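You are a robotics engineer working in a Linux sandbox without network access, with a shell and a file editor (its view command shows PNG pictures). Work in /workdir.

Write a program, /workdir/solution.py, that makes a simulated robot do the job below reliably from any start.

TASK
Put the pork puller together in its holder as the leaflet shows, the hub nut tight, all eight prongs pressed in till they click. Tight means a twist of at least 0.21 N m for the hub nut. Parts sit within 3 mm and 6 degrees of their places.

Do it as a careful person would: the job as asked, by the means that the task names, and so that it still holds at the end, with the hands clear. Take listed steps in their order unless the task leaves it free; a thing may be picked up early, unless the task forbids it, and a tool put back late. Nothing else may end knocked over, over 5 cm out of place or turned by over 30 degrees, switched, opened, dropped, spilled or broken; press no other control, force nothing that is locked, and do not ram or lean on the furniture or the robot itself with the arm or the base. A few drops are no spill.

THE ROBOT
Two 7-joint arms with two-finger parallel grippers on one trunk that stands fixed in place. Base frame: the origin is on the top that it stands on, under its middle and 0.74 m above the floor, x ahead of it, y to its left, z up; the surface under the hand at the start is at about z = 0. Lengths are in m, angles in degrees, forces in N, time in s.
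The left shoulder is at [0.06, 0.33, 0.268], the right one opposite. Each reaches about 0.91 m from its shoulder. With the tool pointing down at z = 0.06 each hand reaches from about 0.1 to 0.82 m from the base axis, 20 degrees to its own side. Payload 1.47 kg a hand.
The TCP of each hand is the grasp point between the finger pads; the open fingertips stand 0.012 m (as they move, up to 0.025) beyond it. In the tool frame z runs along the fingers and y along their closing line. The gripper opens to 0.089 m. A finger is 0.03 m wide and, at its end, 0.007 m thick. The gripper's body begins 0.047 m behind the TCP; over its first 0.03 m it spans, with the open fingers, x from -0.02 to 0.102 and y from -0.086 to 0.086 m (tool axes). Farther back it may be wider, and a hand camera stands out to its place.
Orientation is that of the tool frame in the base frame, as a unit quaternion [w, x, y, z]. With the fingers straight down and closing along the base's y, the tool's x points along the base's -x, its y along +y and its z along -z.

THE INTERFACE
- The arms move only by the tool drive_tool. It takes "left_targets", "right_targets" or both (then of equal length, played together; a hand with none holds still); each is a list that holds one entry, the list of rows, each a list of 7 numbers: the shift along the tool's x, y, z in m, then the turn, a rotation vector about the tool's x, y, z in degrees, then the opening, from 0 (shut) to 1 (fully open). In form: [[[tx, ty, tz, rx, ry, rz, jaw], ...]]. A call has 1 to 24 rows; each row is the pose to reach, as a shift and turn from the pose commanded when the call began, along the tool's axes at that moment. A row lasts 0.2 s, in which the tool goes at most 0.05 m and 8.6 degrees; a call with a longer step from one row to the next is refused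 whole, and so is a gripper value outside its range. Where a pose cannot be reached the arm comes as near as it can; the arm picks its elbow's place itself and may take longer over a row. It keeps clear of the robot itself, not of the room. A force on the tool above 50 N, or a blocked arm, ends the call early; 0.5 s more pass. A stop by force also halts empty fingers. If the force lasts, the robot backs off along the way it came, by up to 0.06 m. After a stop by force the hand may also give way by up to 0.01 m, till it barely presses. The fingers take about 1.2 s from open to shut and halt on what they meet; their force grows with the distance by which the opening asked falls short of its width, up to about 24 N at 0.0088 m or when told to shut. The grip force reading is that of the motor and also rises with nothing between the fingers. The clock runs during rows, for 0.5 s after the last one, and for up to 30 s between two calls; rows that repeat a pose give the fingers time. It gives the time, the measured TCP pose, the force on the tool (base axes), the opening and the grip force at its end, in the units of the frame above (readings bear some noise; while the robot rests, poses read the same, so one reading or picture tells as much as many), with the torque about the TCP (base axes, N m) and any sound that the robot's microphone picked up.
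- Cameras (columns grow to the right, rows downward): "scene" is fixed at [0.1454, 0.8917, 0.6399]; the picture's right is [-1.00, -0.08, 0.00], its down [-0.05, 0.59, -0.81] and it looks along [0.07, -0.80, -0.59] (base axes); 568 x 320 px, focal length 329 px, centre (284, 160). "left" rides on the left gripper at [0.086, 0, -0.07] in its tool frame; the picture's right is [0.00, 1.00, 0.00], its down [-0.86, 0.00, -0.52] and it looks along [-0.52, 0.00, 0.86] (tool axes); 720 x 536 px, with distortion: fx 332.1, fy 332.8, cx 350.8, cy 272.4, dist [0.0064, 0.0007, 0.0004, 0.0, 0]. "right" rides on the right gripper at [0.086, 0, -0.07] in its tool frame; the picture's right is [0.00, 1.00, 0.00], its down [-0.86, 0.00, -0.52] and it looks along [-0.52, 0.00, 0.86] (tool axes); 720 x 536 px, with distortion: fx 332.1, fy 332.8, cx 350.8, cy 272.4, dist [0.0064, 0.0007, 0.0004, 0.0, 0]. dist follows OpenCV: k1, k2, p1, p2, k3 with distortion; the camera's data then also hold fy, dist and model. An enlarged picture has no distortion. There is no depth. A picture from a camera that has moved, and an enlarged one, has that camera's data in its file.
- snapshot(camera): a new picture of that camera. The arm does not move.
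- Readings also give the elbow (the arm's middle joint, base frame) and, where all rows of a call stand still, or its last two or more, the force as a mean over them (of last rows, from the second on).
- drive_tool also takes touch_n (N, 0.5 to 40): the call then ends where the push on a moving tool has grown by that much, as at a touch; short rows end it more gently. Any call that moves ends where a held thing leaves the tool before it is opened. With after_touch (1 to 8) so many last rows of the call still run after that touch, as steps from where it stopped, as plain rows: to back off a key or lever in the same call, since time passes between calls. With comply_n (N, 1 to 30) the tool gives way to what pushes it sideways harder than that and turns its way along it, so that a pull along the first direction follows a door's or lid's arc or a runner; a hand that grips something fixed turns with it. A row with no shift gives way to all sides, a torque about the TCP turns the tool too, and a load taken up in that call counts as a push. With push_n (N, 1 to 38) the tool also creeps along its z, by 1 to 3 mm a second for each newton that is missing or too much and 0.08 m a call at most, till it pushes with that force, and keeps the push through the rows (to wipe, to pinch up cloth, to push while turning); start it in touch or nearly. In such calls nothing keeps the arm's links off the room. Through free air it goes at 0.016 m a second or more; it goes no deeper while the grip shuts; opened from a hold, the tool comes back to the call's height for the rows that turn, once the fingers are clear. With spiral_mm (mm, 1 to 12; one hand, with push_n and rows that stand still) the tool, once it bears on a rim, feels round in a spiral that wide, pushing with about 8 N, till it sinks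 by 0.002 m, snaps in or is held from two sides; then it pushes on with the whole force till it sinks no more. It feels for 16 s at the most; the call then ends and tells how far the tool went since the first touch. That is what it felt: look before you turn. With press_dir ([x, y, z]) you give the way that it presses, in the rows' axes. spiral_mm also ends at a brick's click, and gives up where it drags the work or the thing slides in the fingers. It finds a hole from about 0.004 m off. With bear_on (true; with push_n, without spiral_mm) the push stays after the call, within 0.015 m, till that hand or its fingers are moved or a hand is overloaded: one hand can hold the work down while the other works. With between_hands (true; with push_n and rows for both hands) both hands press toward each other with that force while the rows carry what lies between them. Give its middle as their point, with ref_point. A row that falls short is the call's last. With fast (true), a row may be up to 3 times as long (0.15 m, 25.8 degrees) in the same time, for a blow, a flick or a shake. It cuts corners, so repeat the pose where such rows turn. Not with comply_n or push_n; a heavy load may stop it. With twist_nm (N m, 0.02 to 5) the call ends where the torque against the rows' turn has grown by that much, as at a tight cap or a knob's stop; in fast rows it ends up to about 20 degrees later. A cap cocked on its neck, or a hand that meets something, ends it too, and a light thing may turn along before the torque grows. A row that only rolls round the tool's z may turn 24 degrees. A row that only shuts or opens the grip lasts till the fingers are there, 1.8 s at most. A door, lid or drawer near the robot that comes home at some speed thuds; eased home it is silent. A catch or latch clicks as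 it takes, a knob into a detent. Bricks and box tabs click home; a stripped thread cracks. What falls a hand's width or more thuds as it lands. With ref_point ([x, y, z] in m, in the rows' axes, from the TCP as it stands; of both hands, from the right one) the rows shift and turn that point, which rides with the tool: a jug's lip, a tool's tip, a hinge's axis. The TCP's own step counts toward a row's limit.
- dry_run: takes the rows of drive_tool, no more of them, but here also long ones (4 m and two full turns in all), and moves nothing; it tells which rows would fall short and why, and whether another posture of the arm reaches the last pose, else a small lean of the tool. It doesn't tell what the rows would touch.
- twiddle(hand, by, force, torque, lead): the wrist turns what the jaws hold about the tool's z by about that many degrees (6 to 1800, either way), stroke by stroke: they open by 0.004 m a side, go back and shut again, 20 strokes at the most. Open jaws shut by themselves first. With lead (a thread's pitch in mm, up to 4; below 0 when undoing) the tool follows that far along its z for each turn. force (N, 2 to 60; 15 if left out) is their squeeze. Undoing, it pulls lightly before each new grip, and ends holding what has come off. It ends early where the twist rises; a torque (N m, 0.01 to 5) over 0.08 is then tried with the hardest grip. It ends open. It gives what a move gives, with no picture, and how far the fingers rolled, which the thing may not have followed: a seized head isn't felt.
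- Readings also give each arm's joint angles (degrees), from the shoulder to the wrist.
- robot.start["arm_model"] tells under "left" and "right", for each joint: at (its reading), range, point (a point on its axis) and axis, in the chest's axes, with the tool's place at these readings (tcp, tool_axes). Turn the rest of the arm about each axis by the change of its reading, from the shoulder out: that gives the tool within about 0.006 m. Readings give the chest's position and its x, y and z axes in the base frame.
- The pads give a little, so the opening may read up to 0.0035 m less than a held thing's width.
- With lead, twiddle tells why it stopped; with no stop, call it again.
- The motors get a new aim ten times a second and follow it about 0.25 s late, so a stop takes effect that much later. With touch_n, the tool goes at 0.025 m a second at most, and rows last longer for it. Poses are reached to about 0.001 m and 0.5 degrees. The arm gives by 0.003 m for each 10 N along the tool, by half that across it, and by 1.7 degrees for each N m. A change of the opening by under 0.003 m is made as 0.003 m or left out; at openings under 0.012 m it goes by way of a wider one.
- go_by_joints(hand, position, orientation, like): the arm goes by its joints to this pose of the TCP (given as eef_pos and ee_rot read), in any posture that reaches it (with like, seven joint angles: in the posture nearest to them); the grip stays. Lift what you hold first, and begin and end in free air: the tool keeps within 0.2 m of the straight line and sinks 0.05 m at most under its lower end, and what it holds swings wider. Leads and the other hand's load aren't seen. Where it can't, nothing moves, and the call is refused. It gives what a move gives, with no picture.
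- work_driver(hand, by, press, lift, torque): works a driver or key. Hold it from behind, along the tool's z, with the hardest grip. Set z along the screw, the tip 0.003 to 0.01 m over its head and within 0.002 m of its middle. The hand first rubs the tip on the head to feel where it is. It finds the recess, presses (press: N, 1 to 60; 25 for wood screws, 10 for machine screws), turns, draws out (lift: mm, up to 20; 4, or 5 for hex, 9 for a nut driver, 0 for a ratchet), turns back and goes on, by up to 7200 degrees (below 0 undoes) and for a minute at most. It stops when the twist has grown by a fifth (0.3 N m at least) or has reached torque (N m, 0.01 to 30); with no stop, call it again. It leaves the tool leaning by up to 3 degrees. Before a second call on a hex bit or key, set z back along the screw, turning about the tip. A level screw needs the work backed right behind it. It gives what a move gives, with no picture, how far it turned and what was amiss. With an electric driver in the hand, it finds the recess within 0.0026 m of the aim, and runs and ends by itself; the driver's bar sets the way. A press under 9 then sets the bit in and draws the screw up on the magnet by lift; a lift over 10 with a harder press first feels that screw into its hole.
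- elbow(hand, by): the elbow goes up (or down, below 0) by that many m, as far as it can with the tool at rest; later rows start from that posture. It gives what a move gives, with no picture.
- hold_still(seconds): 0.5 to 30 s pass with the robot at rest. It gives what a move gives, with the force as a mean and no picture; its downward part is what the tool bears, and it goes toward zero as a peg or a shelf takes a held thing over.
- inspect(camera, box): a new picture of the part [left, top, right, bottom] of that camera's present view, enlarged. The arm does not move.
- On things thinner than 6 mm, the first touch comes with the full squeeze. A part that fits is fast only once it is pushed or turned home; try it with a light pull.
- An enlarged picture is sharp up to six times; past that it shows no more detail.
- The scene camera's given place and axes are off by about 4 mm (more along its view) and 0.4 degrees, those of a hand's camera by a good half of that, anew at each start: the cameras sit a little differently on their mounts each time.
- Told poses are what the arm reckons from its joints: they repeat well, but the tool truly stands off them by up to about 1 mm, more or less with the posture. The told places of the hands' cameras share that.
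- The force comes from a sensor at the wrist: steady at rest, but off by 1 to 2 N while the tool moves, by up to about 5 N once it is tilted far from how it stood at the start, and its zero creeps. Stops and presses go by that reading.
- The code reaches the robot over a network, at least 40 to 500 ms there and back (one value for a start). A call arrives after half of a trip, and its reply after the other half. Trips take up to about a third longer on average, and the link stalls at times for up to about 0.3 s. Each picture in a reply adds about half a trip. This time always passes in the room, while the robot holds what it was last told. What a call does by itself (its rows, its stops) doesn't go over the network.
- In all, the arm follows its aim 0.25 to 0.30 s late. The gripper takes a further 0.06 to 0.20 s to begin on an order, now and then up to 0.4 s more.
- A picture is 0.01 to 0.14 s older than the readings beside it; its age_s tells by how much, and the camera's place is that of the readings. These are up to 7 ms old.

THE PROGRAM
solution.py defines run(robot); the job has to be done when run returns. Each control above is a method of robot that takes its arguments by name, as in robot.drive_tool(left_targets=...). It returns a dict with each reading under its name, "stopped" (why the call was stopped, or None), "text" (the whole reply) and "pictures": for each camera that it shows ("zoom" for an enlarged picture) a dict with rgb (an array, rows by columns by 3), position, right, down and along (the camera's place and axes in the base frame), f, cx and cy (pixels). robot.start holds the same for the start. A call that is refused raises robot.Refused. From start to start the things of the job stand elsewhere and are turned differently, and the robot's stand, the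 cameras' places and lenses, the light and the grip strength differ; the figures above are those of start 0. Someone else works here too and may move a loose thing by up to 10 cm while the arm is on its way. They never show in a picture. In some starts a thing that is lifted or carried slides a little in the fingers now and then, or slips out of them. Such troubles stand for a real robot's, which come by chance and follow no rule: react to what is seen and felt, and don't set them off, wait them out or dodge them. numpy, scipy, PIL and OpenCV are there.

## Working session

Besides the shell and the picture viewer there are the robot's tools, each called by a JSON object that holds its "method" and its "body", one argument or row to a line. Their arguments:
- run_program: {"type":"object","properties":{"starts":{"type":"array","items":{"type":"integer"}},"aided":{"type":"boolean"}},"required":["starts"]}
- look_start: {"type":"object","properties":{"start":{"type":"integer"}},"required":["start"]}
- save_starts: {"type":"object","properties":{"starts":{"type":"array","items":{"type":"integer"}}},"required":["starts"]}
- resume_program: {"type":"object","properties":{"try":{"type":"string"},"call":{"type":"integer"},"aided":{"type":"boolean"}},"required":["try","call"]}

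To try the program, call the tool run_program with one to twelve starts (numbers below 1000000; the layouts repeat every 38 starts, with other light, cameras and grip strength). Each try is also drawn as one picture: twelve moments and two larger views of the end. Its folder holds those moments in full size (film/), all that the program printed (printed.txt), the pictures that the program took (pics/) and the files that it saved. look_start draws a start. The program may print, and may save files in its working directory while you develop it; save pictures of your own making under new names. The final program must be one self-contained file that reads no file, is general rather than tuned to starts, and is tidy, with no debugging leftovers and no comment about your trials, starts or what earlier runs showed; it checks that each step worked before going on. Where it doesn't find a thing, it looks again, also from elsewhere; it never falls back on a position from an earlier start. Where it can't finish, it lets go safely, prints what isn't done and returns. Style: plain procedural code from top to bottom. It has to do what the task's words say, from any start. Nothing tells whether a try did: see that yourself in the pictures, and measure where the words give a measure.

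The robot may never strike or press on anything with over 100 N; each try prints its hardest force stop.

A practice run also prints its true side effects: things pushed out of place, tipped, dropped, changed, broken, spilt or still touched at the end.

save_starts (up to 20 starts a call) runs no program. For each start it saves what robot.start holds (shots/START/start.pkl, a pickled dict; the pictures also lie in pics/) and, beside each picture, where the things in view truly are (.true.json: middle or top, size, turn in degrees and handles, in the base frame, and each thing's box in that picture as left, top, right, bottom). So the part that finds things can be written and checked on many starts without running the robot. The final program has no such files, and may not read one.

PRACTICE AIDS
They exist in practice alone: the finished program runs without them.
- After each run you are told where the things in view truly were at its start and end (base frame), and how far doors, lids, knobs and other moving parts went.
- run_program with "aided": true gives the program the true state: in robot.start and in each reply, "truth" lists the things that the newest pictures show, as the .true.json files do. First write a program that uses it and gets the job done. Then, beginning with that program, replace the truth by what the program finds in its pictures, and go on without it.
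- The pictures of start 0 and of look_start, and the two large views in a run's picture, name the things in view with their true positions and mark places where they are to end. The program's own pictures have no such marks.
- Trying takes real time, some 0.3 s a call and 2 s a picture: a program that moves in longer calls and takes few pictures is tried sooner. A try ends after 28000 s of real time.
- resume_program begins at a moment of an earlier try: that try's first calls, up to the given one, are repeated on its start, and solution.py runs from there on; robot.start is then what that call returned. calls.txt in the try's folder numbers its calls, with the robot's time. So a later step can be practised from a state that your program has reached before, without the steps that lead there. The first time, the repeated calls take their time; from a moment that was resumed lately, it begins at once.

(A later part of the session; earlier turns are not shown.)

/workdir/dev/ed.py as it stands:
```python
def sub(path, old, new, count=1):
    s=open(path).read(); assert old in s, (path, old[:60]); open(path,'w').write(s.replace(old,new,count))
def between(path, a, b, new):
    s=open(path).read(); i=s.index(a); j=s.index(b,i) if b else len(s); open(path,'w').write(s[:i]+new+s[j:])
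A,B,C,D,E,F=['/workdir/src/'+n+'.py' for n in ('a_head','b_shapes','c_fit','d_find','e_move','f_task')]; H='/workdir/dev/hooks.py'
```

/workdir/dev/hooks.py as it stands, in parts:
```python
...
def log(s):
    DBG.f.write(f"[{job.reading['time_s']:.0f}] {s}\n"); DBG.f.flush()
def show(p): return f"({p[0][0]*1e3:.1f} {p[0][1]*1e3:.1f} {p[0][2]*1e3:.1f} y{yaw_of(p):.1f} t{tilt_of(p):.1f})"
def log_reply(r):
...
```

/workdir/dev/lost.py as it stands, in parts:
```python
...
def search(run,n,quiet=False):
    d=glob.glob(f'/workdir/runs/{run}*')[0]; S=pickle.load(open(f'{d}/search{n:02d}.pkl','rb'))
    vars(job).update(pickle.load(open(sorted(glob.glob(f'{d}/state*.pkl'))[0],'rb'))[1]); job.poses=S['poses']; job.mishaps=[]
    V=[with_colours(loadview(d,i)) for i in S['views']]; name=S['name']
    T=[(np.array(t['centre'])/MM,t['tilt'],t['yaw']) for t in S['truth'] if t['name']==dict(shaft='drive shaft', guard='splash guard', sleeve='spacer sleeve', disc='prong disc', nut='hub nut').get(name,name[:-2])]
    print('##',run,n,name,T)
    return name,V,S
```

{"method": "run_program", "body": {
  "starts": [153,155,158,161,166,172,179,186,182,187],
  "aided": true
}}

```text
start 153: the program ran to its end; ended at 1829 s after 896 calls; force stops 4, the hardest at 75 N; side effects: none; picture: runs/037_start153/film.png
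truly, at the start (base frame, m): drive shaft middle [0.14, -0.003, 0.092], turned -78.0 degrees; splash guard middle [0.294, 0.345, 0.011], turned 153.0 degrees; spacer sleeve middle [0.417, 0.599, 0.018], turned 15.0 degrees; prong disc middle [0.214, 0.612, 0.012], turned -180.0 degrees; hub nut middle [0.441, 0.419, 0.009], turned 54.0 degrees; long prong middle [0.183, -0.061, 0.054], turned -78.0 degrees; long prong middle [0.192, -0.108, 0.054], turned -78.0 degrees; long prong middle [0.202, -0.155, 0.054], turned -78.0 degrees; long prong middle [0.211, -0.202, 0.054], turned -78.0 degrees; short prong middle [0.124, -0.073, 0.043], turned -78.0 degrees; short prong middle [0.133, -0.12, 0.043], turned -78.0 degrees; short prong middle [0.143, -0.167, 0.043], turned -78.0 degrees; short prong middle [0.153, -0.214, 0.043], turned -78.0 degrees; leaflet middle [0.592, 0.164, 0.133], turned -89.0 degrees; drying rack middle [0.161, -0.103, 0.022], turned -78.0 degrees
truly, at the end (base frame, m): drive shaft middle [0.27, 0.15, 0.094], turned -90.0 degrees; splash guard middle [0.27, 0.15, 0.085], turned 157.0 degrees; spacer sleeve middle [0.269, 0.15, 0.114], turned 15.0 degrees; prong disc middle [0.27, 0.15, 0.144], turned 90.0 degrees; hub nut middle [0.27, 0.15, 0.165], turned 36.0 degrees; long prong middle [0.27, 0.094, 0.177], turned -109.0 degrees; long prong middle [0.27, 0.206, 0.177], turned -43.0 degrees; long prong middle [0.119, 0.387, 0.006], turned -175.0 degrees; long prong middle [0.271, 0.012, 0.006], turned 1.0 degrees; short prong middle [0.297, 0.177, 0.166], turned 98.0 degrees; short prong middle [0.242, 0.177, 0.166], turned 19.0 degrees; short prong middle [0.495, -0.265, 0.006], turned 140.0 degrees; short prong middle [0.362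, -0.078, 0.006], turned 141.0 degrees; leaflet middle [0.42, 0.427, 0.133], turned -99.0 degrees
Setback: the short prong 1 slipped out of the fingers
Setback: the short prong 2 slipped out of the fingers
Setback: the short prong 3 slipped out of the fingers
Setback: the short prong 3 is nowhere to be seen
Setback: the short prong 3 is nowhere to be seen
Setback: the short prong 3 is nowhere to be seen
Setback: the short prong 3 is nowhere to be seen
Setback: the short prong 4 slipped out of the fingers
Setback: the short prong 4 slipped out of the fingers
Setback: no way to put in the short prong 4
Setback: the short prong 4 slipped out of the fingers
Setback: the fingers did not close on the short prong 4
Setback: the long prong 1 slipped out of the fingers
Setback: no way to reach the long prong 1
Setback: no way to reach the long prong 1
Setback: no way to reach the long prong 1
Setback: no way to reach the long prong 1
Setback: the long prong 2 slipped out of the fingers
solution.py:1959: RuntimeWarning: invalid value encountered in arccos
  return f"cost {plan.cost:.1f} {plan.hand} w{plan.width/MM:.0f} o{plan.opening/MM:.0f} lean {np.degrees(np.arccos(-t[1][2,2]))*-np.sign(t[1][2,0]):.0f} at {(t[0]+t[1][:,2]*0.025)[2]/MM:.0f} tilt {180-tilt_of(plan.tool):.0f}"
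Setback: the long prong 3 slipped out of the fingers
Setback: the right hand did not get where it was sent
Setback: the left hand did not get where it was sent
Setback: the left hand did not get where it was sent
Setback: the left hand did not get where it was sent
Setback: the long prong 4 slipped out of the fingers
The pork puller is together: nut tight, eight prongs clicked in.

start 155: the program ran to its end; ended at 1981 s after 880 calls; force stops 0; side effects: pl prong was dropped, not set down; pl prong was dropped, not set down; pl prong was dropped, not set down; pl prong was dropped, not set down; picture: runs/037_start155/film.png
truly, at the start (base frame, m): drive shaft middle [0.392, 0.004, 0.092], turned -113.0 degrees; splash guard middle [0.276, 0.343, 0.011], turned -90.0 degrees; spacer sleeve middle [0.392, 0.36, 0.018], turned -156.0 degrees; prong disc middle [0.146, 0.59, 0.012], turned -132.0 degrees; hub nut middle [0.406, 0.128, 0.009], turned -59.0 degrees; long prong middle [0.395, -0.067, 0.054], turned -113.0 degrees; long prong middle [0.377, -0.112, 0.054], turned -113.0 degrees; long prong middle [0.358, -0.156, 0.054], turned -113.0 degrees; long prong middle [0.34, -0.2, 0.054], turned -113.0 degrees; short prong middle [0.34, -0.044, 0.043], turned -113.0 degrees; short prong middle [0.321, -0.089, 0.043], turned -113.0 degrees; short prong middle [0.303, -0.133, 0.043], turned -113.0 degrees; short prong middle [0.284, -0.177, 0.043], turned -113.0 degrees; drying rack middle [0.353, -0.09, 0.022], turned -113.0 degrees; leaflet middle [0.612, 0.233, 0.133], turned -88.0 degrees
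truly, at the end (base frame, m): drive shaft middle [0.27, 0.15, 0.094], turned -90.0 degrees; splash guard middle [0.27, 0.15, 0.085], turned -90.0 degrees; spacer sleeve middle [0.27, 0.15, 0.114], turned -157.0 degrees; prong disc middle [0.27, 0.15, 0.144], turned 90.0 degrees; hub nut middle [0.27, 0.15, 0.165], turned -75.0 degrees; long prong middle [0.326, 0.15, 0.177], turned 42.0 degrees; long prong middle [0.32, -0.379, 0.006], turned -100.0 degrees; long prong middle [0.214, 0.15, 0.177], turned -97.0 degrees; long prong middle [0.0, -0.163, 0.006], turned -141.0 degrees; short prong middle [0.368, 0.63, 0.006], turned -78.0 degrees; short prong middle [0.243, 0.177, 0.167], turned 180.0 degrees; short prong middle [0.243, 0.123, 0.166], turned -52.0 degrees; short prong middle [0.298, 0.123, 0.166], turned -121.0 degrees
Setback: the short prong 1 slipped out of the fingers
Setback: the short prong 1 is nowhere to be seen
Setback: the short prong 1 is nowhere to be seen
Setback: the short prong 1 is nowhere to be seen
Setback: the short prong 1 is nowhere to be seen
Setback: the short prong 2 slipped out of the fingers
Setback: no way to put in the short prong 2
Setback: the fingers did not close on the short prong 2
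Setback: the short prong 2 slipped out of the fingers
Setback: the short prong 3 slipped out of the fingers
Setback: the short prong 4 slipped out of the fingers
solution.py:1959: RuntimeWarning: invalid value encountered in arccos
  return f"cost {plan.cost:.1f} {plan.hand} w{plan.width/MM:.0f} o{plan.opening/MM:.0f} lean {np.degrees(np.arccos(-t[1][2,2]))*-np.sign(t[1][2,0]):.0f} at {(t[0]+t[1][:,2]*0.025)[2]/MM:.0f} tilt {180-tilt_of(plan.tool):.0f}"
Setback: the long prong 1 slipped out of the fingers
Setback: the long prong 2 slipped out of the fingers
Setback: the long prong 2 lies the other way round
Setback: no way to put in the long prong 2
Setback: no way to put in the long prong 2
Setback: no way to put in the long prong 2
Setback: the long prong 3 slipped out of the fingers
Setback: the long prong 4 slipped out of the fingers
Setback: no way to reach the long prong 4
Setback: no way to reach the long prong 4
Setback: no way to reach the long prong 4
Setback: no way to reach the long prong 4
The pork puller is together: nut tight, eight prongs clicked in.

start 158: the program ran to its end; ended at 2005 s after 1035 calls; force stops 0; side effects: none; picture: runs/037_start158/film.png
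truly, at the start (base frame, m): drive shaft middle [0.398, -0.17, 0.092], turned -105.0 degrees; splash guard middle [0.173, 0.14, 0.011], turned -92.0 degrees; spacer sleeve middle [0.428, -0.044, 0.018], turned 128.0 degrees; prong disc middle [0.316, 0.335, 0.012], turned -69.0 degrees; hub nut middle [0.43, 0.151, 0.009], turned -149.0 degrees; long prong middle [0.411, -0.24, 0.054], turned -105.0 degrees; long prong middle [0.399, -0.286, 0.054], turned -105.0 degrees; long prong middle [0.387, -0.333, 0.054], turned -105.0 degrees; long prong middle [0.374, -0.379, 0.054], turned -105.0 degrees; short prong middle [0.353, -0.225, 0.043], turned -105.0 degrees; short prong middle [0.341, -0.271, 0.043], turned -105.0 degrees; short prong middle [0.329, -0.318, 0.043], turned -105.0 degrees; short prong middle [0.316, -0.364, 0.043], turned -105.0 degrees; leaflet middle [0.612, -0.005, 0.133], turned -97.0 degrees; drying rack middle [0.372, -0.269, 0.022], turned -105.0 degrees
truly, at the end (base frame, m): drive shaft middle [0.27, -0.051, 0.094], turned 0.0 degrees; splash guard middle [0.27, -0.051, 0.085], turned -90.0 degrees; spacer sleeve middle [0.271, -0.051, 0.114], turned 142.0 degrees; prong disc middle [0.27, -0.052, 0.144], turned 180.0 degrees; hub nut middle [0.27, -0.052, 0.165], turned 133.0 degrees; long prong middle [0.326, -0.052, 0.177], turned 108.0 degrees; long prong middle [0.354, -0.072, 0.006], turned -18.0 degrees; long prong middle [0.214, -0.052, 0.177], turned 92.0 degrees; long prong middle [0.27, -0.108, 0.176], turned -125.0 degrees; short prong middle [0.298, -0.025, 0.167], turned -45.0 degrees; short prong middle [0.243, -0.025, 0.167], turned -100.0 degrees; short prong middle [0.338, -0.367, 0.02], turned 149.0 degrees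; short prong middle [0.317, -0.158, 0.006], turned 106.0 degrees
Setback: the sleeve slipped out of the fingers
solution.py:1959: RuntimeWarning: invalid value encountered in arccos
  return f"cost {plan.cost:.1f} {plan.hand} w{plan.width/MM:.0f} o{plan.opening/MM:.0f} lean {np.degrees(np.arccos(-t[1][2,2]))*-np.sign(t[1][2,0]):.0f} at {(t[0]+t[1][:,2]*0.025)[2]/MM:.0f} tilt {180-tilt_of(plan.tool):.0f}"
Setback: the short prong 1 slipped out of the fingers
Setback: the short prong 2 slipped out of the fingers
Setback: no way to put in the short prong 2
Setback: the fingers did not close on the short prong 2
Setback: the short prong 2 slipped out of the fingers
Setback: the short prong 3 slipped out of the fingers
Setback: the short prong 3 slipped out of the fingers
Setback: the short prong 3 slipped out of the fingers
Setback: no way to reach the short prong 3
Setback: no way to reach the short prong 3
Setback: the short prong 4 slipped out of the fingers
Setback: no way to reach the short prong 4
Setback: no way to reach the short prong 4
Setback: no way to reach the short prong 4
Setback: no way to reach the short prong 4
Setback: the long prong 1 slipped out of the fingers
Setback: the long prong 1 slipped out of the fingers
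Setback: the long prong 2 slipped out of the fingers
Setback: no way to reach the long prong 2
Setback: no way to reach the long prong 2
Setback: no way to reach the long prong 2
Setback: no way to reach the long prong 2
Setback: the long prong 3 slipped out of the fingers
Setback: the long prong 3 cannot be put in as it is held
Setback: the long prong 4 slipped out of the fingers
The pork puller is together: nut tight, eight prongs clicked in.

start 161: the program ran to its end; ended at 1871 s after 972 calls; force stops 0; side effects: pl prong was dropped, not set down; pl prong was dropped, not set down; pl prong was dropped, not set down; picture: runs/037_start161/film.png
truly, at the start (base frame, m): drive shaft middle [0.348, -0.198, 0.092], turned -97.0 degrees; splash guard middle [0.227, 0.124, 0.011], turned -102.0 degrees; spacer sleeve middle [0.54, 0.276, 0.018], turned 37.0 degrees; prong disc middle [0.233, 0.333, 0.012], turned -67.0 degrees; hub nut middle [0.396, 0.192, 0.009], turned -29.0 degrees; long prong middle [0.37, -0.266, 0.054], turned -97.0 degrees; long prong middle [0.364, -0.314, 0.054], turned -97.0 degrees; long prong middle [0.358, -0.361, 0.054], turned -97.0 degrees; long prong middle [0.352, -0.409, 0.054], turned -97.0 degrees; short prong middle [0.31, -0.258, 0.043], turned -97.0 degrees; short prong middle [0.304, -0.306, 0.043], turned -97.0 degrees; short prong middle [0.298, -0.354, 0.043], turned -97.0 degrees; short prong middle [0.293, -0.401, 0.043], turned -97.0 degrees; leaflet middle [0.562, 0.009, 0.133], turned -91.0 degrees; drying rack middle [0.335, -0.299, 0.022], turned -97.0 degrees
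truly, at the end (base frame, m): drive shaft middle [0.22, -0.049, 0.094], turned 0.0 degrees; splash guard middle [0.22, -0.049, 0.085], turned -98.0 degrees; spacer sleeve middle [0.22, -0.049, 0.114], turned -143.0 degrees; prong disc middle [0.219, -0.048, 0.144], turned -91.0 degrees; hub nut middle [0.22, -0.047, 0.165], turned -45.0 degrees; long prong middle [0.275, -0.049, 0.177], turned -118.0 degrees; long prong middle [0.221, 0.008, 0.176], turned -109.0 degrees; long prong middle [0.163, -0.046, 0.177], turned -179.0 degrees; long prong middle [0.225, -0.146, 0.006], turned -75.0 degrees; short prong middle [0.28, -0.56, 0.006], turned -134.0 degrees; short prong middle [0.198, -0.034, 0.143], turned 116.0 degrees; short prong middle [0.139, -0.349, 0.006], turned -150.0 degrees; short prong middle [0.246, -0.076, 0.167], turned 80.0 degrees
Setback: the short prong 1 slipped out of the fingers
Setback: the fingers did not close on the short prong 1
Setback: the short prong 1 does not go in
Setback: the short prong 1 cannot be put in as it is held
Setback: no way to put in the short prong 1
Setback: the short prong 2 slipped out of the fingers
Setback: the short prong 2 slipped out of the fingers
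Setback: no way to reach the short prong 2
Setback: no way to reach the short prong 2
Setback: no way to reach the short prong 2
Setback: the short prong 3 slipped out of the fingers
Setback: no way to reach the short prong 3
Setback: no way to reach the short prong 3
Setback: no way to reach the short prong 3
Setback: no way to reach the short prong 3
Setback: the short prong 4 slipped out of the fingers
Setback: the short prong 4 slipped out of the fingers
Setback: the long prong 1 does not go in
Setback: the long prong 1 does not go in
Setback: the long prong 2 slipped out of the fingers
Setback: the long prong 3 slipped out of the fingers
Setback: the long prong 4 slipped out of the fingers
Setback: no way to reach the long prong 4
Setback: no way to reach the long prong 4
Setback: no way to reach the long prong 4
Setback: no way to reach the long prong 4
The pork puller is together: nut tight, eight prongs clicked in.

start 166: the program ran to its end; ended at 1735 s after 829 calls; force stops 0; side effects: pl prong was dropped, not set down; pl prong was dropped, not set down; pl prong was dropped, not set down; picture: runs/037_start166/film.png
truly, at the start (base frame, m): drive shaft middle [0.21, 0.08, 0.092], turned -63.0 degrees; splash guard middle [0.274, 0.422, 0.011], turned 87.0 degrees; spacer sleeve middle [0.553, 0.528, 0.018], turned -9.0 degrees; prong disc middle [0.166, 0.623, 0.012], turned -8.0 degrees; hub nut middle [0.474, 0.435, 0.009], turned 107.0 degrees; long prong middle [0.266, 0.035, 0.054], turned -63.0 degrees; long prong middle [0.287, -0.008, 0.054], turned -63.0 degrees; long prong middle [0.308, -0.051, 0.054], turned -63.0 degrees; long prong middle [0.33, -0.094, 0.054], turned -63.0 degrees; short prong middle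 [0.276, -0.12, 0.043], turned -63.0 degrees; leaflet middle [0.491, 0.138, 0.133], turned -88.0 degrees; drying rack middle [0.255, -0.012, 0.022], turned -63.0 degrees
truly, at the end (base frame, m): drive shaft middle [0.27, 0.25, 0.094], turned 0.0 degrees; splash guard middle [0.27, 0.25, 0.085], turned 86.0 degrees; spacer sleeve middle [0.27, 0.25, 0.114], turned -11.0 degrees; prong disc middle [0.269, 0.25, 0.144], turned -90.0 degrees; hub nut middle [0.27, 0.25, 0.165], turned 76.0 degrees; long prong middle [0.354, 0.189, 0.006], turned -47.0 degrees; long prong middle [0.27, 0.306, 0.177], turned -170.0 degrees; long prong middle [0.295, 0.156, 0.006], turned -93.0 degrees; long prong middle [0.269, 0.194, 0.177], turned -77.0 degrees; short prong middle [0.297, 0.278, 0.166], turned 136.0 degrees; short prong middle [0.242, 0.278, 0.166], turned -95.0 degrees; short prong middle [0.242, 0.223, 0.166], turned 125.0 degrees; short prong middle [0.381, 0.482, 0.006], turned -58.0 degrees
solution.py:1959: RuntimeWarning: invalid value encountered in arccos
  return f"cost {plan.cost:.1f} {plan.hand} w{plan.width/MM:.0f} o{plan.opening/MM:.0f} lean {np.degrees(np.arccos(-t[1][2,2]))*-np.sign(t[1][2,0]):.0f} at {(t[0]+t[1][:,2]*0.025)[2]/MM:.0f} tilt {180-tilt_of(plan.tool):.0f}"
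Setback: the short prong 1 slipped out of the fingers
Setback: the short prong 1 needs another grip
Setback: the short prong 2 slipped out of the fingers
Setback: the fingers did not close on the short prong 2
Setback: the short prong 3 slipped out of the fingers
Setback: the short prong 4 slipped out of the fingers
Setback: the fingers did not close on the short prong 4
Setback: the short prong 4 slipped out of the fingers
Setback: the fingers did not close on the short prong 4
Setback: the short prong 4 cannot be put in as it is held
Setback: the long prong 1 slipped out of the fingers
Setback: no way to reach the long prong 1
Setback: no way to reach the long prong 1
Setback: no way to reach the long prong 1
Setback: no way to reach the long prong 1
Setback: the long prong 2 slipped out of the fingers
Setback: the long prong 3 slipped out of the fingers
Setback: no way to reach the long prong 3
Setback: no way to reach the long prong 3
Setback: no way to reach the long prong 3
Setback: no way to reach the long prong 3
Setback: the long prong 4 slipped out of the fingers
The pork puller is together: nut tight, eight prongs clicked in.

start 172: the program ran to its end; ended at 1267 s after 709 calls; force stops 0; side effects: none; picture: runs/037_start172/film.png
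truly, at the start (base frame, m): drive shaft middle [0.347, -0.253, 0.092], turned -82.0 degrees; splash guard middle [0.161, 0.086, 0.011], turned -9.0 degrees; prong disc middle [0.387, 0.335, 0.012], turned -2.0 degrees; hub nut middle [0.364, 0.014, 0.009], turned -3.0 degrees; long prong middle [0.385, -0.313, 0.054], turned -82.0 degrees; long prong middle [0.392, -0.361, 0.054], turned -82.0 degrees; long prong middle [0.398, -0.409, 0.054], turned -82.0 degrees; long prong middle [0.404, -0.456, 0.054], turned -82.0 degrees; short prong middle [0.326, -0.321, 0.043], turned -82.0 degrees; short prong middle [0.332, -0.369, 0.043], turned -82.0 degrees; short prong middle [0.339, -0.416, 0.043], turned -82.0 degrees; short prong middle [0.345, -0.464, 0.043], turned -82.0 degrees; leaflet middle [0.529, 0.023, 0.133], turned -90.0 degrees; drying rack middle [0.361, -0.355, 0.022], turned -82.0 degrees
truly, at the end (base frame, m): drive shaft middle [0.27, -0.099, 0.094], turned 0.0 degrees; splash guard middle [0.27, -0.099, 0.085], turned -6.0 degrees; spacer sleeve middle [0.27, -0.099, 0.114], turned 25.0 degrees; prong disc middle [0.27, -0.098, 0.144], turned -89.0 degrees; hub nut middle [0.27, -0.097, 0.165], turned -23.0 degrees; long prong middle [0.385, -0.314, 0.054], turned -82.0 degrees; long prong middle [0.269, -0.041, 0.176], turned 56.0 degrees; long prong middle [0.037, 0.252, 0.006], turned 92.0 degrees; long prong middle [0.417, -0.144, 0.006], turned 9.0 degrees; short prong middle [0.297, -0.07, 0.166], turned 71.0 degrees; short prong middle [0.242, -0.07, 0.165], turned 53.0 degrees; short prong middle [0.242, -0.125, 0.167], turned -36.0 degrees; short prong middle [0.373, -0.326, 0.042], turned -103.0 degrees
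Setback: the short prong 1 slipped out of the fingers
Setback: the short prong 2 slipped out of the fingers
Setback: the short prong 3 slipped out of the fingers
Setback: the short prong 4 slipped out of the fingers
Setback: no way to reach the short prong 4
Setback: no way to reach the short prong 4
Setback: no way to reach the short prong 4
Setback: no way to reach the short prong 4
Setback: no way to reach the long prong 1
Setback: no way to reach the long prong 1
Setback: no way to reach the long prong 1
Setback: no way to reach the long prong 1
Setback: no way to reach the long prong 1
Setback: the long prong 2 slipped out of the fingers
Setback: the long prong 3 slipped out of the fingers
Setback: the long prong 3 is not where it was
Setback: the long prong 3 is nowhere to be seen
Setback: the long prong 3 is nowhere to be seen
Setback: the long prong 3 is nowhere to be seen
Setback: the long prong 4 slipped out of the fingers
Setback: no way to reach the long prong 4
Setback: no way to reach the long prong 4
Setback: no way to reach the long prong 4
Setback: no way to reach the long prong 4
The pork puller is together: nut tight, eight prongs clicked in.

start 179: the program ran to its end; ended at 1991 s after 983 calls; force stops 0; side effects: pl prong was dropped, not set down; pl prong was dropped, not set down; pl prong was dropped, not set down; pl prong was dropped, not set down; picture: runs/037_start179/film.png
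truly, at the start (base frame, m): drive shaft middle [0.267, -0.06, 0.092], turned -115.0 degrees; splash guard middle [0.251, 0.303, 0.011], turned -175.0 degrees; spacer sleeve middle [0.373, 0.351, 0.018], turned 85.0 degrees; prong disc middle [0.217, 0.483, 0.012], turned 96.0 degrees; hub nut middle [0.412, 0.075, 0.009], turned 71.0 degrees; long prong middle [0.266, -0.131, 0.054], turned -115.0 degrees; long prong middle [0.246, -0.175, 0.054], turned -115.0 degrees; long prong middle [0.226, -0.218, 0.054], turned -115.0 degrees; long prong middle [0.205, -0.262, 0.054], turned -115.0 degrees; short prong middle [0.212, -0.106, 0.043], turned -115.0 degrees; short prong middle [0.192, -0.149, 0.043], turned -115.0 degrees; short prong middle [0.171, -0.193, 0.043], turned -115.0 degrees; short prong middle [0.151, -0.236, 0.043], turned -115.0 degrees; leaflet middle [0.572, 0.29, 0.133], turned -84.0 degrees; drying rack middle [0.223, -0.153, 0.022], turned -115.0 degrees
truly, at the end (base frame, m): drive shaft middle [0.27, 0.151, 0.094], turned -90.0 degrees; splash guard middle [0.27, 0.151, 0.085], turned -169.0 degrees; spacer sleeve middle [0.27, 0.151, 0.114], turned 85.0 degrees; prong disc middle [0.27, 0.152, 0.144], turned 1.0 degrees; hub nut middle [0.27, 0.152, 0.165], turned 47.0 degrees; long prong middle [0.326, 0.154, 0.177], turned -77.0 degrees; long prong middle [0.269, 0.209, 0.176], turned 158.0 degrees; long prong middle [0.214, 0.152, 0.177], turned -49.0 degrees; long prong middle [0.242, 0.067, 0.006], turned -90.0 degrees; short prong middle [0.297, 0.181, 0.166], turned -78.0 degrees; short prong middle [0.243, 0.156, 0.143], turned 43.0 degrees; short prong middle [0.243, 0.124, 0.167], turned -87.0 degrees; short prong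 middle [0.298, 0.126, 0.167], turned -65.0 degrees
solution.py:1959: RuntimeWarning: invalid value encountered in arccos
  return f"cost {plan.cost:.1f} {plan.hand} w{plan.width/MM:.0f} o{plan.opening/MM:.0f} lean {np.degrees(np.arccos(-t[1][2,2]))*-np.sign(t[1][2,0]):.0f} at {(t[0]+t[1][:,2]*0.025)[2]/MM:.0f} tilt {180-tilt_of(plan.tool):.0f}"
Setback: the short prong 1 slipped out of the fingers
Setback: the short prong 2 slipped out of the fingers
Setback: the short prong 2 slipped out of the fingers
Setback: the short prong 2 slipped out of the fingers
Setback: no way to reach the short prong 2
Setback: no way to reach the short prong 2
Setback: the short prong 3 slipped out of the fingers
Setback: the short prong 4 slipped out of the fingers
Setback: the fingers did not close on the short prong 4
Setback: the short prong 4 is not where it was
Setback: the fingers did not close on the short prong 4
Setback: the long prong 1 slipped out of the fingers
Setback: the long prong 2 slipped out of the fingers
Setback: the long prong 3 slipped out of the fingers
Setback: the long prong 4 slipped out of the fingers
Setback: no way to reach the long prong 4
Setback: no way to reach the long prong 4
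Setback: no way to reach the long prong 4
Setback: no way to reach the long prong 4
The pork puller is together: nut tight, eight prongs clicked in.

start 186: the program ran to its end; ended at 1673 s after 766 calls; force stops 0; side effects: pl prong was dropped, not set down; pl prong was dropped, not set down; pl prong was dropped, not set down; picture: runs/037_start186/film.png
truly, at the start (base frame, m): drive shaft middle [0.234, -0.407, 0.092], turned -99.0 degrees; splash guard middle [0.25, -0.021, 0.011], turned 114.0 degrees; spacer sleeve middle [0.449, 0.107, 0.018], turned 53.0 degrees; prong disc middle [0.215, 0.199, 0.012], turned 52.0 degrees; hub nut middle [0.395, 0.116, 0.009], turned -175.0 degrees; long prong middle [0.254, -0.476, 0.054], turned -99.0 degrees; long prong middle [0.247, -0.524, 0.054], turned -99.0 degrees; long prong middle [0.239, -0.571, 0.054], turned -99.0 degrees; long prong middle [0.232, -0.619, 0.054], turned -99.0 degrees; short prong middle [0.195, -0.467, 0.043], turned -99.0 degrees; short prong middle [0.187, -0.515, 0.043], turned -99.0 degrees; short prong middle [0.18, -0.562, 0.043], turned -99.0 degrees; short prong middle [0.173, -0.609, 0.043], turned -99.0 degrees; drying rack middle [0.219, -0.509, 0.022], turned -99.0 degrees; leaflet middle [0.551, -0.255, 0.133], turned -99.0 degrees
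truly, at the end (base frame, m): splash guard middle [0.269, -0.199, 0.085], turned 111.0 degrees; spacer sleeve middle [0.269, -0.199, 0.114], turned 54.0 degrees; prong disc middle [0.268, -0.2, 0.144], turned 90.0 degrees; hub nut middle [0.268, -0.2, 0.165], turned 168.0 degrees; long prong middle [0.351, -0.256, 0.006], turned -12.0 degrees; long prong middle [0.268, -0.144, 0.177], turned -52.0 degrees; long prong middle [0.268, -0.256, 0.177], turned -33.0 degrees; short prong middle [0.296, -0.172, 0.167], turned 130.0 degrees; short prong middle [0.317, -0.303, 0.006], turned -25.0 degrees; short prong middle [0.241, -0.227, 0.166], turned -67.0 degrees; short prong middle [0.28, -0.242, 0.018], turned 145.0 degrees; drying rack middle [0.219, -0.509, 0.022], turned -99.0 degrees; peg board middle [0.325, 0.825, 0.015], turned -90.0 degrees
Setback: the short prong 1 slipped out of the fingers
Setback: the short prong 2 slipped out of the fingers
Setback: the fingers did not close on the short prong 2
Setback: the fingers did not close on the short prong 2
Setback: the short prong 2 is not where it was
Setback: the fingers did not close on the short prong 2
Setback: the short prong 3 slipped out of the fingers
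Setback: the short prong 4 slipped out of the fingers
Setback: the short prong 4 is nowhere to be seen
Setback: the short prong 4 is nowhere to be seen
Setback: the short prong 4 is nowhere to be seen
Setback: the short prong 4 is nowhere to be seen
Setback: the long prong 1 slipped out of the fingers
Setback: no way to reach the long prong 1
Setback: no way to reach the long prong 1
Setback: no way to reach the long prong 1
Setback: no way to reach the long prong 1
Setback: the long prong 2 slipped out of the fingers
Setback: the long prong 3 slipped out of the fingers
Setback: the long prong 4 slipped out of the fingers
The pork puller is together: nut tight, eight prongs clicked in.

start 182: the program ran to its end; ended at 2164 s after 1258 calls; force stops 0; side effects: pl prong is still touched; pl prong was dropped, not set down; pl prong was dropped, not set down; pl prong was dropped, not set down; picture: runs/037_start182/film.png
truly, at the start (base frame, m): drive shaft middle [0.372, -0.203, 0.092], turned -118.0 degrees; splash guard middle [0.223, 0.121, 0.011], turned 122.0 degrees; spacer sleeve middle [0.43, 0.041, 0.018], turned 53.0 degrees; prong disc middle [0.342, 0.382, 0.012], turned -148.0 degrees; hub nut middle [0.401, 0.197, 0.009], turned -26.0 degrees; long prong middle [0.369, -0.275, 0.054], turned -118.0 degrees; long prong middle [0.346, -0.317, 0.054], turned -118.0 degrees; long prong middle [0.324, -0.36, 0.054], turned -118.0 degrees; long prong middle [0.302, -0.402, 0.054], turned -118.0 degrees; short prong middle [0.316, -0.247, 0.043], turned -118.0 degrees; short prong middle [0.293, -0.289, 0.043], turned -118.0 degrees; short prong middle [0.271, -0.332, 0.043], turned -118.0 degrees; short prong middle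 [0.249, -0.374, 0.043], turned -118.0 degrees; drying rack middle [0.325, -0.294, 0.022], turned -118.0 degrees; leaflet middle [0.586, -0.06, 0.133], turned -87.0 degrees
truly, at the end (base frame, m): drive shaft middle [0.271, -0.05, 0.094], turned 0.0 degrees; splash guard middle [0.27, -0.05, 0.085], turned 122.0 degrees; spacer sleeve middle [0.271, -0.05, 0.114], turned 53.0 degrees; prong disc middle [0.271, -0.05, 0.144], turned 90.0 degrees; hub nut middle [0.271, -0.05, 0.165], turned -45.0 degrees; long prong middle [0.327, -0.05, 0.176], turned -97.0 degrees; long prong middle [0.406, -0.09, 0.167], turned -154.0 degrees; long prong middle [0.139, -0.313, 0.006], turned 48.0 degrees; long prong middle [0.302, -0.402, 0.054], turned -118.0 degrees; short prong middle [0.299, -0.023, 0.166], turned 5.0 degrees; short prong middle [0.244, -0.023, 0.166], turned 140.0 degrees; short prong middle [0.243, -0.078, 0.166], turned -108.0 degrees; short prong middle [0.279, 0.304, 0.006], turned 25.0 degrees; leaflet middle [0.586, -0.06, 0.133], turned -87.0 degrees; drying rack middle [0.325, -0.294, 0.022], turned -118.0 degrees
Setback: the short prong 1 slipped out of the fingers
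Setback: the fingers did not close on the short prong 1
Setback: the short prong 2 slipped out of the fingers
Setback: the short prong 2 slipped out of the fingers
Setback: the short prong 3 slipped out of the fingers
Setback: the short prong 3 slipped out of the fingers
Setback: the fingers did not close on the short prong 3
Setback: the short prong 4 slipped out of the fingers
Setback: the fingers did not close on the short prong 4
Setback: the short prong 4 is not where it was
Setback: the short prong 4 slipped out of the fingers
Setback: the short prong 4 slipped out of the fingers
Setback: the long prong 1 slipped out of the fingers
Setback: the long prong 2 slipped out of the fingers
Setback: the long prong 2 does not go in
Setback: the long prong 2 slipped out of the fingers
Setback: the long prong 2 slipped out of the fingers
Setback: the long prong 2 slipped out of the fingers
Setback: the long prong 3 slipped out of the fingers
Setback: the left hand did not get where it was sent
Setback: the left hand did not get where it was sent
Setback: the left hand did not get where it was sent
Setback: the left hand did not get where it was sent
Setback: the left hand did not get where it was sent
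Setback: the left hand did not get where it was sent
Setback: the left hand did not get where it was sent
Setback: the left hand did not get where it was sent
Setback: the left hand did not get where it was sent
Setback: the left hand did not get where it was sent
Setback: the left hand did not get where it was sent
Setback: the left hand did not get where it was sent
Setback: the left hand did not get where it was sent
Setback: the left hand did not get where it was sent
Setback: the left hand did not get where it was sent
Setback: the left hand did not get where it was sent
Not done: taking the hands clear
The pork puller is together: nut tight, eight prongs clicked in.

start 187: the program ran to its end; ended at 1937 s after 1008 calls; force stops 0; side effects: pl prong was dropped, not set down; pl prong was dropped, not set down; pl prong was dropped, not set down; picture: runs/037_start187/film.png
truly, at the start (base frame, m): drive shaft middle [0.339, -0.096, 0.092], turned -83.0 degrees; splash guard middle [0.275, 0.254, 0.011], turned -165.0 degrees; spacer sleeve middle [0.4, 0.213, 0.018], turned 101.0 degrees; prong disc middle [0.183, 0.508, 0.012], turned 28.0 degrees; hub nut middle [0.53, 0.261, 0.009], turned -177.0 degrees; long prong middle [0.377, -0.156, 0.054], turned -83.0 degrees; long prong middle [0.383, -0.204, 0.054], turned -83.0 degrees; long prong middle [0.389, -0.252, 0.054], turned -83.0 degrees; long prong middle [0.395, -0.299, 0.054], turned -83.0 degrees; short prong middle [0.317, -0.164, 0.043], turned -83.0 degrees; short prong middle [0.323, -0.212, 0.043], turned -83.0 degrees; short prong middle [0.329, -0.259, 0.043], turned -83.0 degrees; short prong middle [0.336, -0.307, 0.043], turned -83.0 degrees; drying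 rack middle [0.352, -0.197, 0.022], turned -83.0 degrees; leaflet middle [0.589, -0.015, 0.133], turned -92.0 degrees
truly, at the end (base frame, m): drive shaft middle [0.27, 0.049, 0.094], turned 0.0 degrees; splash guard middle [0.27, 0.049, 0.085], turned -164.0 degrees; spacer sleeve middle [0.27, 0.049, 0.114], turned -36.0 degrees; prong disc middle [0.27, 0.048, 0.144], turned -90.0 degrees; hub nut middle [0.27, 0.047, 0.165], turned -18.0 degrees; long prong middle [0.326, 0.048, 0.177], turned -57.0 degrees; long prong middle [0.279, -0.481, 0.006], turned 58.0 degrees; long prong middle [0.214, 0.047, 0.177], turned 13.0 degrees; long prong middle [0.271, -0.008, 0.176], turned -48.0 degrees; short prong middle [0.297, 0.076, 0.167], turned 10.0 degrees; short prong middle [0.312, -0.032, 0.028], turned -10.0 degrees; short prong middle [0.298, -0.046, 0.006], turned 63.0 degrees; short prong middle [0.298, 0.02, 0.165], turned -96.0 degrees
Setback: the sleeve is not where it was
Setback: the fingers did not get down to the sleeve
Setback: the short prong 1 slipped out of the fingers
Setback: the short prong 2 slipped out of the fingers
Setback: the fingers did not get down to the short prong 2
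Setback: the fingers did not get down to the short prong 2
Setback: the fingers did not get down to the short prong 2
Setback: the fingers did not get down to the short prong 2
Setback: the short prong 3 slipped out of the fingers
Setback: no way to reach the short prong 3
Setback: no way to reach the short prong 3
Setback: no way to reach the short prong 3
Setback: no way to reach the short prong 3
Setback: the short prong 4 slipped out of the fingers
Setback: the long prong 1 slipped out of the fingers
Setback: the long prong 2 slipped out of the fingers
Setback: no way to put in the long prong 2
Setback: no way to put in the long prong 2
Setback: no way to put in the long prong 2
Setback: no way to put in the long prong 2
Setback: the long prong 3 slipped out of the fingers
Setback: the fingers did not close on the long prong 3
Setback: the long prong 3 slipped out of the fingers
Setback: the long prong 4 slipped out of the fingers
The pork puller is together: nut tight, eight prongs clicked in.
```

```bash
cd /workdir; cat > /tmp/e.py <<'EOF'
exec(open('dev/ed.py').read())
sub(H,"def show(p):","_print = print\ndef print(s, *a):\n    if not s.startswith('Setback'): _print(s, *a)\ndef show(p):")
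sub(H,"np.arccos(-t[1][2,2])","np.arccos(np.clip(-t[1][2,2],-1,1))")
EOF
python3 /tmp/e.py; python3 dev/drops.py 037 > /tmp/d37.txt; grep -c OK /tmp/d37.txt; grep BAD /tmp/d37.txt | sed 's/  */ /g' | cut -c1-175
```

```text
47
153 s3 5/9 BAD 495, -265, 6, 90, 140 | s05 s06 s07 s08 s09 s10 s11 s12 !is nowhere to 
153 s4 15/16 BAD 495, -265, 6, 90, 140, 331, 124, 143, 89, -141 | s13 s14 s15 F1mm t89.4/89 aside15l106 !slipped out of s16 s17 F1mm t90.0/90 aside34l135 aside31l135 !no way t
153 l1 6/9 BAD 405, -37, 6, 90, 110 | s20 s21 F113mm t90.4/0 !no way to reac
153 l3 8/15 BAD 405, -37, 6, 90, 110, 185, 55, 6, 90, -149 | s24 s25 F1mm t90.0/90 aside61l135 seat54r45 !right hand did seat45l-72 !left hand did seat52l60 !left hand did sea
155 s1 12/21 BAD 368, 630, 6, 90, -78 | s01 s02 s03 s04 s05 s06 s07 !is nowhere to 
155 l2 3/17 BAD 379, -71, 20, 90, 19 | s19 s20 F5mm t88.8/90 aside38l-74 !lies other way aside36r-92 aside23r-88 !no way to put aside23r-88 aside23r-88 !no way to put 
155 l4 12/17 BAD 0, -163, 6, 90, -141 | s23 s24 s25 F184mm t85.5/0 !no way to reac
158 s3 4/10 BAD 298, -224, 6, 90, -106 | s09 s10 F2mm t89.6/90 aside24r88 !slipped out of s11 s12 F1mm t90.0/90 seat47r-72 !slipped out of s13 s14 F1mm t88.8/90 !no way to
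158 s4 16/21 BAD 318, -159, 6, 90, 108 | s15 s16 F1mm t90.0/90 !no way to reac
158 l2 12/15 BAD 354, -72, 6, 90, -18 | s21 s22 F1mm t90.0/90 !no way to reac
161 s1 0/15 BAD 342, -249, 23, 104, -66 | s01 s02 F2mm t103.9/104 aside31r-106 seat51r-72 !fingers did no seat59r60 !does not go in seat57r-72 !cannot be put aside28r-88 a
161 s2 6/24 BAD 314, -224, 23, 104, 34 | s03 s04 F1mm t104.2/104 aside24r-74 seat60r-72 !slipped out of s05 s06 F2mm t90.9/90 !no way to reac
161 s3 3/14 BAD 139, -349, 6, 90, -150 | s07 s08 s09 s10 F1mm t90.0/90 !no way to reac
161 l4 14/19 BAD 225, -146, 6, 90, -75 | s19 s20 F1mm t90.0/90 !no way to reac
166 s4 3/13 BAD 263, -107, 20, 90, -56 | s07 s08 F2mm t90.6/90 aside30r88 seat47r-72 !fingers did no seat62r-72 !slipped out of s09 s10 s11 F2mm t90.5/90 aside28l106 seat5
166 l1 4/9 BAD 356, 187, 6, 90, -47 | s12 s13 F2mm t90.0/90 !no way to reac
166 l3 17/25 BAD 295, 156, 6, 90, -93 | s16 s17 F2mm t90.0/90 !no way to reac
172 s4 9/25 BAD 373, -326, 42, 0, -103 | s07 s08 F1mm t0.3/0 !no way to reac
172 l3 18/20 BAD 37, 252, 6, 90, 92 | s11 s12 s13 s14 F81mm t3.6/1 !is not where i s15 s16 s17 s18 s19 s20 s21 !is nowhere to 
172 l4 8/13 BAD 37, 252, 6, 90, 92, 417, -144, 6, 90, 9 | s22 s23 F1mm t90.0/90 !no way to reac
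179 s2 9/17 BAD 180, -24, 6, 90, 61 | s03 s04 F1mm t90.0/90 aside24l92 seat50l-72 !slipped out of s05 s06 F1mm t112.9/109 aside28l106 seat50l-72 !slipped out of s07 s08
179 l4 10/12 BAD 242, 67, 6, 90, -90 | s29 s30 F1mm t90.0/90 !no way to reac
182 s4 15/21 BAD 270, -220, 6, 90, -100 | s12 s13 F1mm t90.2/90 aside25r106 seat53r60 !fingers did no seat68r60 !is not where i s14 s15 F1mm t90.0/90 seat60r-72 !slipped ou
182 l2 15/24 BAD 425, -109, 6, 90, -150 | s20 s21 F39mm t90.0/90 seat50l-72 !does not go in seat60l-72 !slipped out of s22 s23 F324mm t90.0/1 seat46r60 !slipped out of s24 
182 l3 15/24 BAD 425, -109, 6, 90, -150, 139, -313, 6, 90, 48 | s26 s27 F1mm t90.0/90 seat63l-72 !left hand did 
186 s2 18/29 BAD 295, -314, 6, 90, -171 | s03 s04 F0mm t90.0/90 seat55r60 !fingers did no seat70r60 !fingers did no seat85r60 !is not where i s05 s06 F1mm t90.0/90 seat93r6
186 s4 18/21 BAD 280, -242, 18, 90, 145 | s09 s10 s11 s12 s13 s14 s15 !is nowhere to 
186 l1 5/10 BAD 351, -256, 6, 90, -12 | s16 s17 F2mm t89.7/90 !no way to reac
187 s2 13/22 BAD 310, -33, 28, 0, -5 | s05 s06 F1mm t0.0/0 seat49r40 !fingers did no seat59r-35 !fingers did no seat66r40 !fingers did no seat76r-35 !fingers did no
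187 s3 17/23 BAD 298, -46, 6, 90, 63 | s07 s08 s09 s10 s11 s12 F1mm t90.0/90 !no way to reac
187 l2 11/18 BAD 363, 28, 6, 90, -18 | s17 s18 F1mm t90.0/90 aside66r-90E aside23r-88 !no way to put aside23r-88 aside23r-88 !no way to put aside23r-88 aside23r-88 !no
```

```bash
cd /workdir; cat > dev/planstats.py <<'EOF'
import sys,glob,re,collections
C=collections.defaultdict(collections.Counter); W=collections.defaultdict(list)
for d in sorted(glob.glob(f'/workdir/runs/{sys.argv[1]}*')):
    cur=None
    for i,l in enumerate(open(d+'/log.txt')):
        m=re.search(r'\[(\d+)\] plan (\w+) .*(seat|aside) cost (\S+) (\w+) w(\d+) o(\d+) lean (\S+) at (\S+) tilt (\S+)',l)
        end=None
        if cur and ('DROP' in l): cur=None
        elif cur and 'SETBACK' in l: end=re.sub(r'(the )?(short|long) prong \d ?|the ','',l.split('SETBACK ')[1]).strip()[:22]
        elif cur and (m or 'OUTCOME' in l or '=== ' in l): end='ok'
        if end:
            C[cur[0]][end]+=1
            if end!='ok': W[end].append(f'{d.split("start")[1]}@{cur[1]}')
            cur=None
        if m and (m.group(3)=='aside' or abs(int(m.group(8)))>44): cur=((m.group(3),m.group(2)[:5],int(m.group(8)) if m.group(3)=='seat' else 'E' if int(m.group(6))>40 else 'X'),m.group(1))
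for k in sorted(C,key=str): print(k,dict(C[k]))
for k in W: print(k,' '.join(W[k]))
EOF
python3 dev/planstats.py 037
```

```text
Traceback (most recent call last):
  File "/workdir/dev/planstats.py", line 15, in <module>
    if m and (m.group(3)=='aside' or abs(int(m.group(8)))>44): cur=((m.group(3),m.group(2)[:5],int(m.group(8)) if m.group(3)=='seat' else 'E' if int(m.group(6))>40 else 'X'),m.group(1))
                                         ~~~^^^^^^^^^^^^
ValueError: invalid literal for int() with base 10: 'nan'
```

```bash
cd /workdir; sed -i "s/for i,l in enumerate(open(d+'\/log.txt')):/for l in open(d+'\/log.txt').read().replace('lean nan','lean 0').split('\\\\n'):/" dev/planstats.py; python3 dev/planstats.py 037
```

```text
('aside', 'long', 'E') {'ok': 1}
('aside', 'long', 'X') {'ok': 14, 'lies other way round': 1, 'no way to put in': 7}
('aside', 'short', 'E') {'ok': 3}
('aside', 'short', 'X') {'slipped out of fingers': 5, 'ok': 15, 'no way to put in': 4}
('seat', 'long', -72) {'left hand did not get ': 3, 'ok': 5, 'cannot be put in as it': 1, 'does not go in': 1, 'slipped out of fingers': 2, 'fingers did not close ': 1}
('seat', 'long', -84) {'ok': 1}
('seat', 'long', 45) {'right hand did not get': 1, 'ok': 1}
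('seat', 'long', 60) {'left hand did not get ': 1, 'slipped out of fingers': 3, 'ok': 5}
('seat', 'short', -72) {'fingers did not close ': 7, 'slipped out of fingers': 10, 'ok': 6, 'cannot be put in as it': 2}
('seat', 'short', -84) {'ok': 2}
('seat', 'short', 45) {'ok': 1, 'is not where it was': 1}
('seat', 'short', 60) {'fingers did not close ': 8, 'does not go in': 1, 'needs another grip': 1, 'is not where it was': 2}
slipped out of fingers 153@996 153@1141 155@920 158@869 158@1040 158@1112 158@1343 161@953 161@1280 166@1085 179@697 179@806 182@773 182@928 182@1238 182@1296 182@1658 182@1827 182@1906 187@1729
no way to put in 153@1110 155@834 155@1567 155@1627 155@1686 158@783 161@819 187@1410 187@1466 187@1519 187@1571
fingers did not close  153@1240 155@887 158@828 161@595 166@755 166@1056 166@1224 179@1142 179@1242 182@550 182@999 182@1180 186@704 186@741 186@814 187@1706
right hand did not get 153@1586
left hand did not get  153@1613 153@1622 153@1630 182@2000
lies other way round 155@1504
cannot be put in as it 158@1694 161@750 166@1248
does not go in 161@618 182@1514
needs another grip 166@586
is not where it was 179@1183 182@1204 186@770
```

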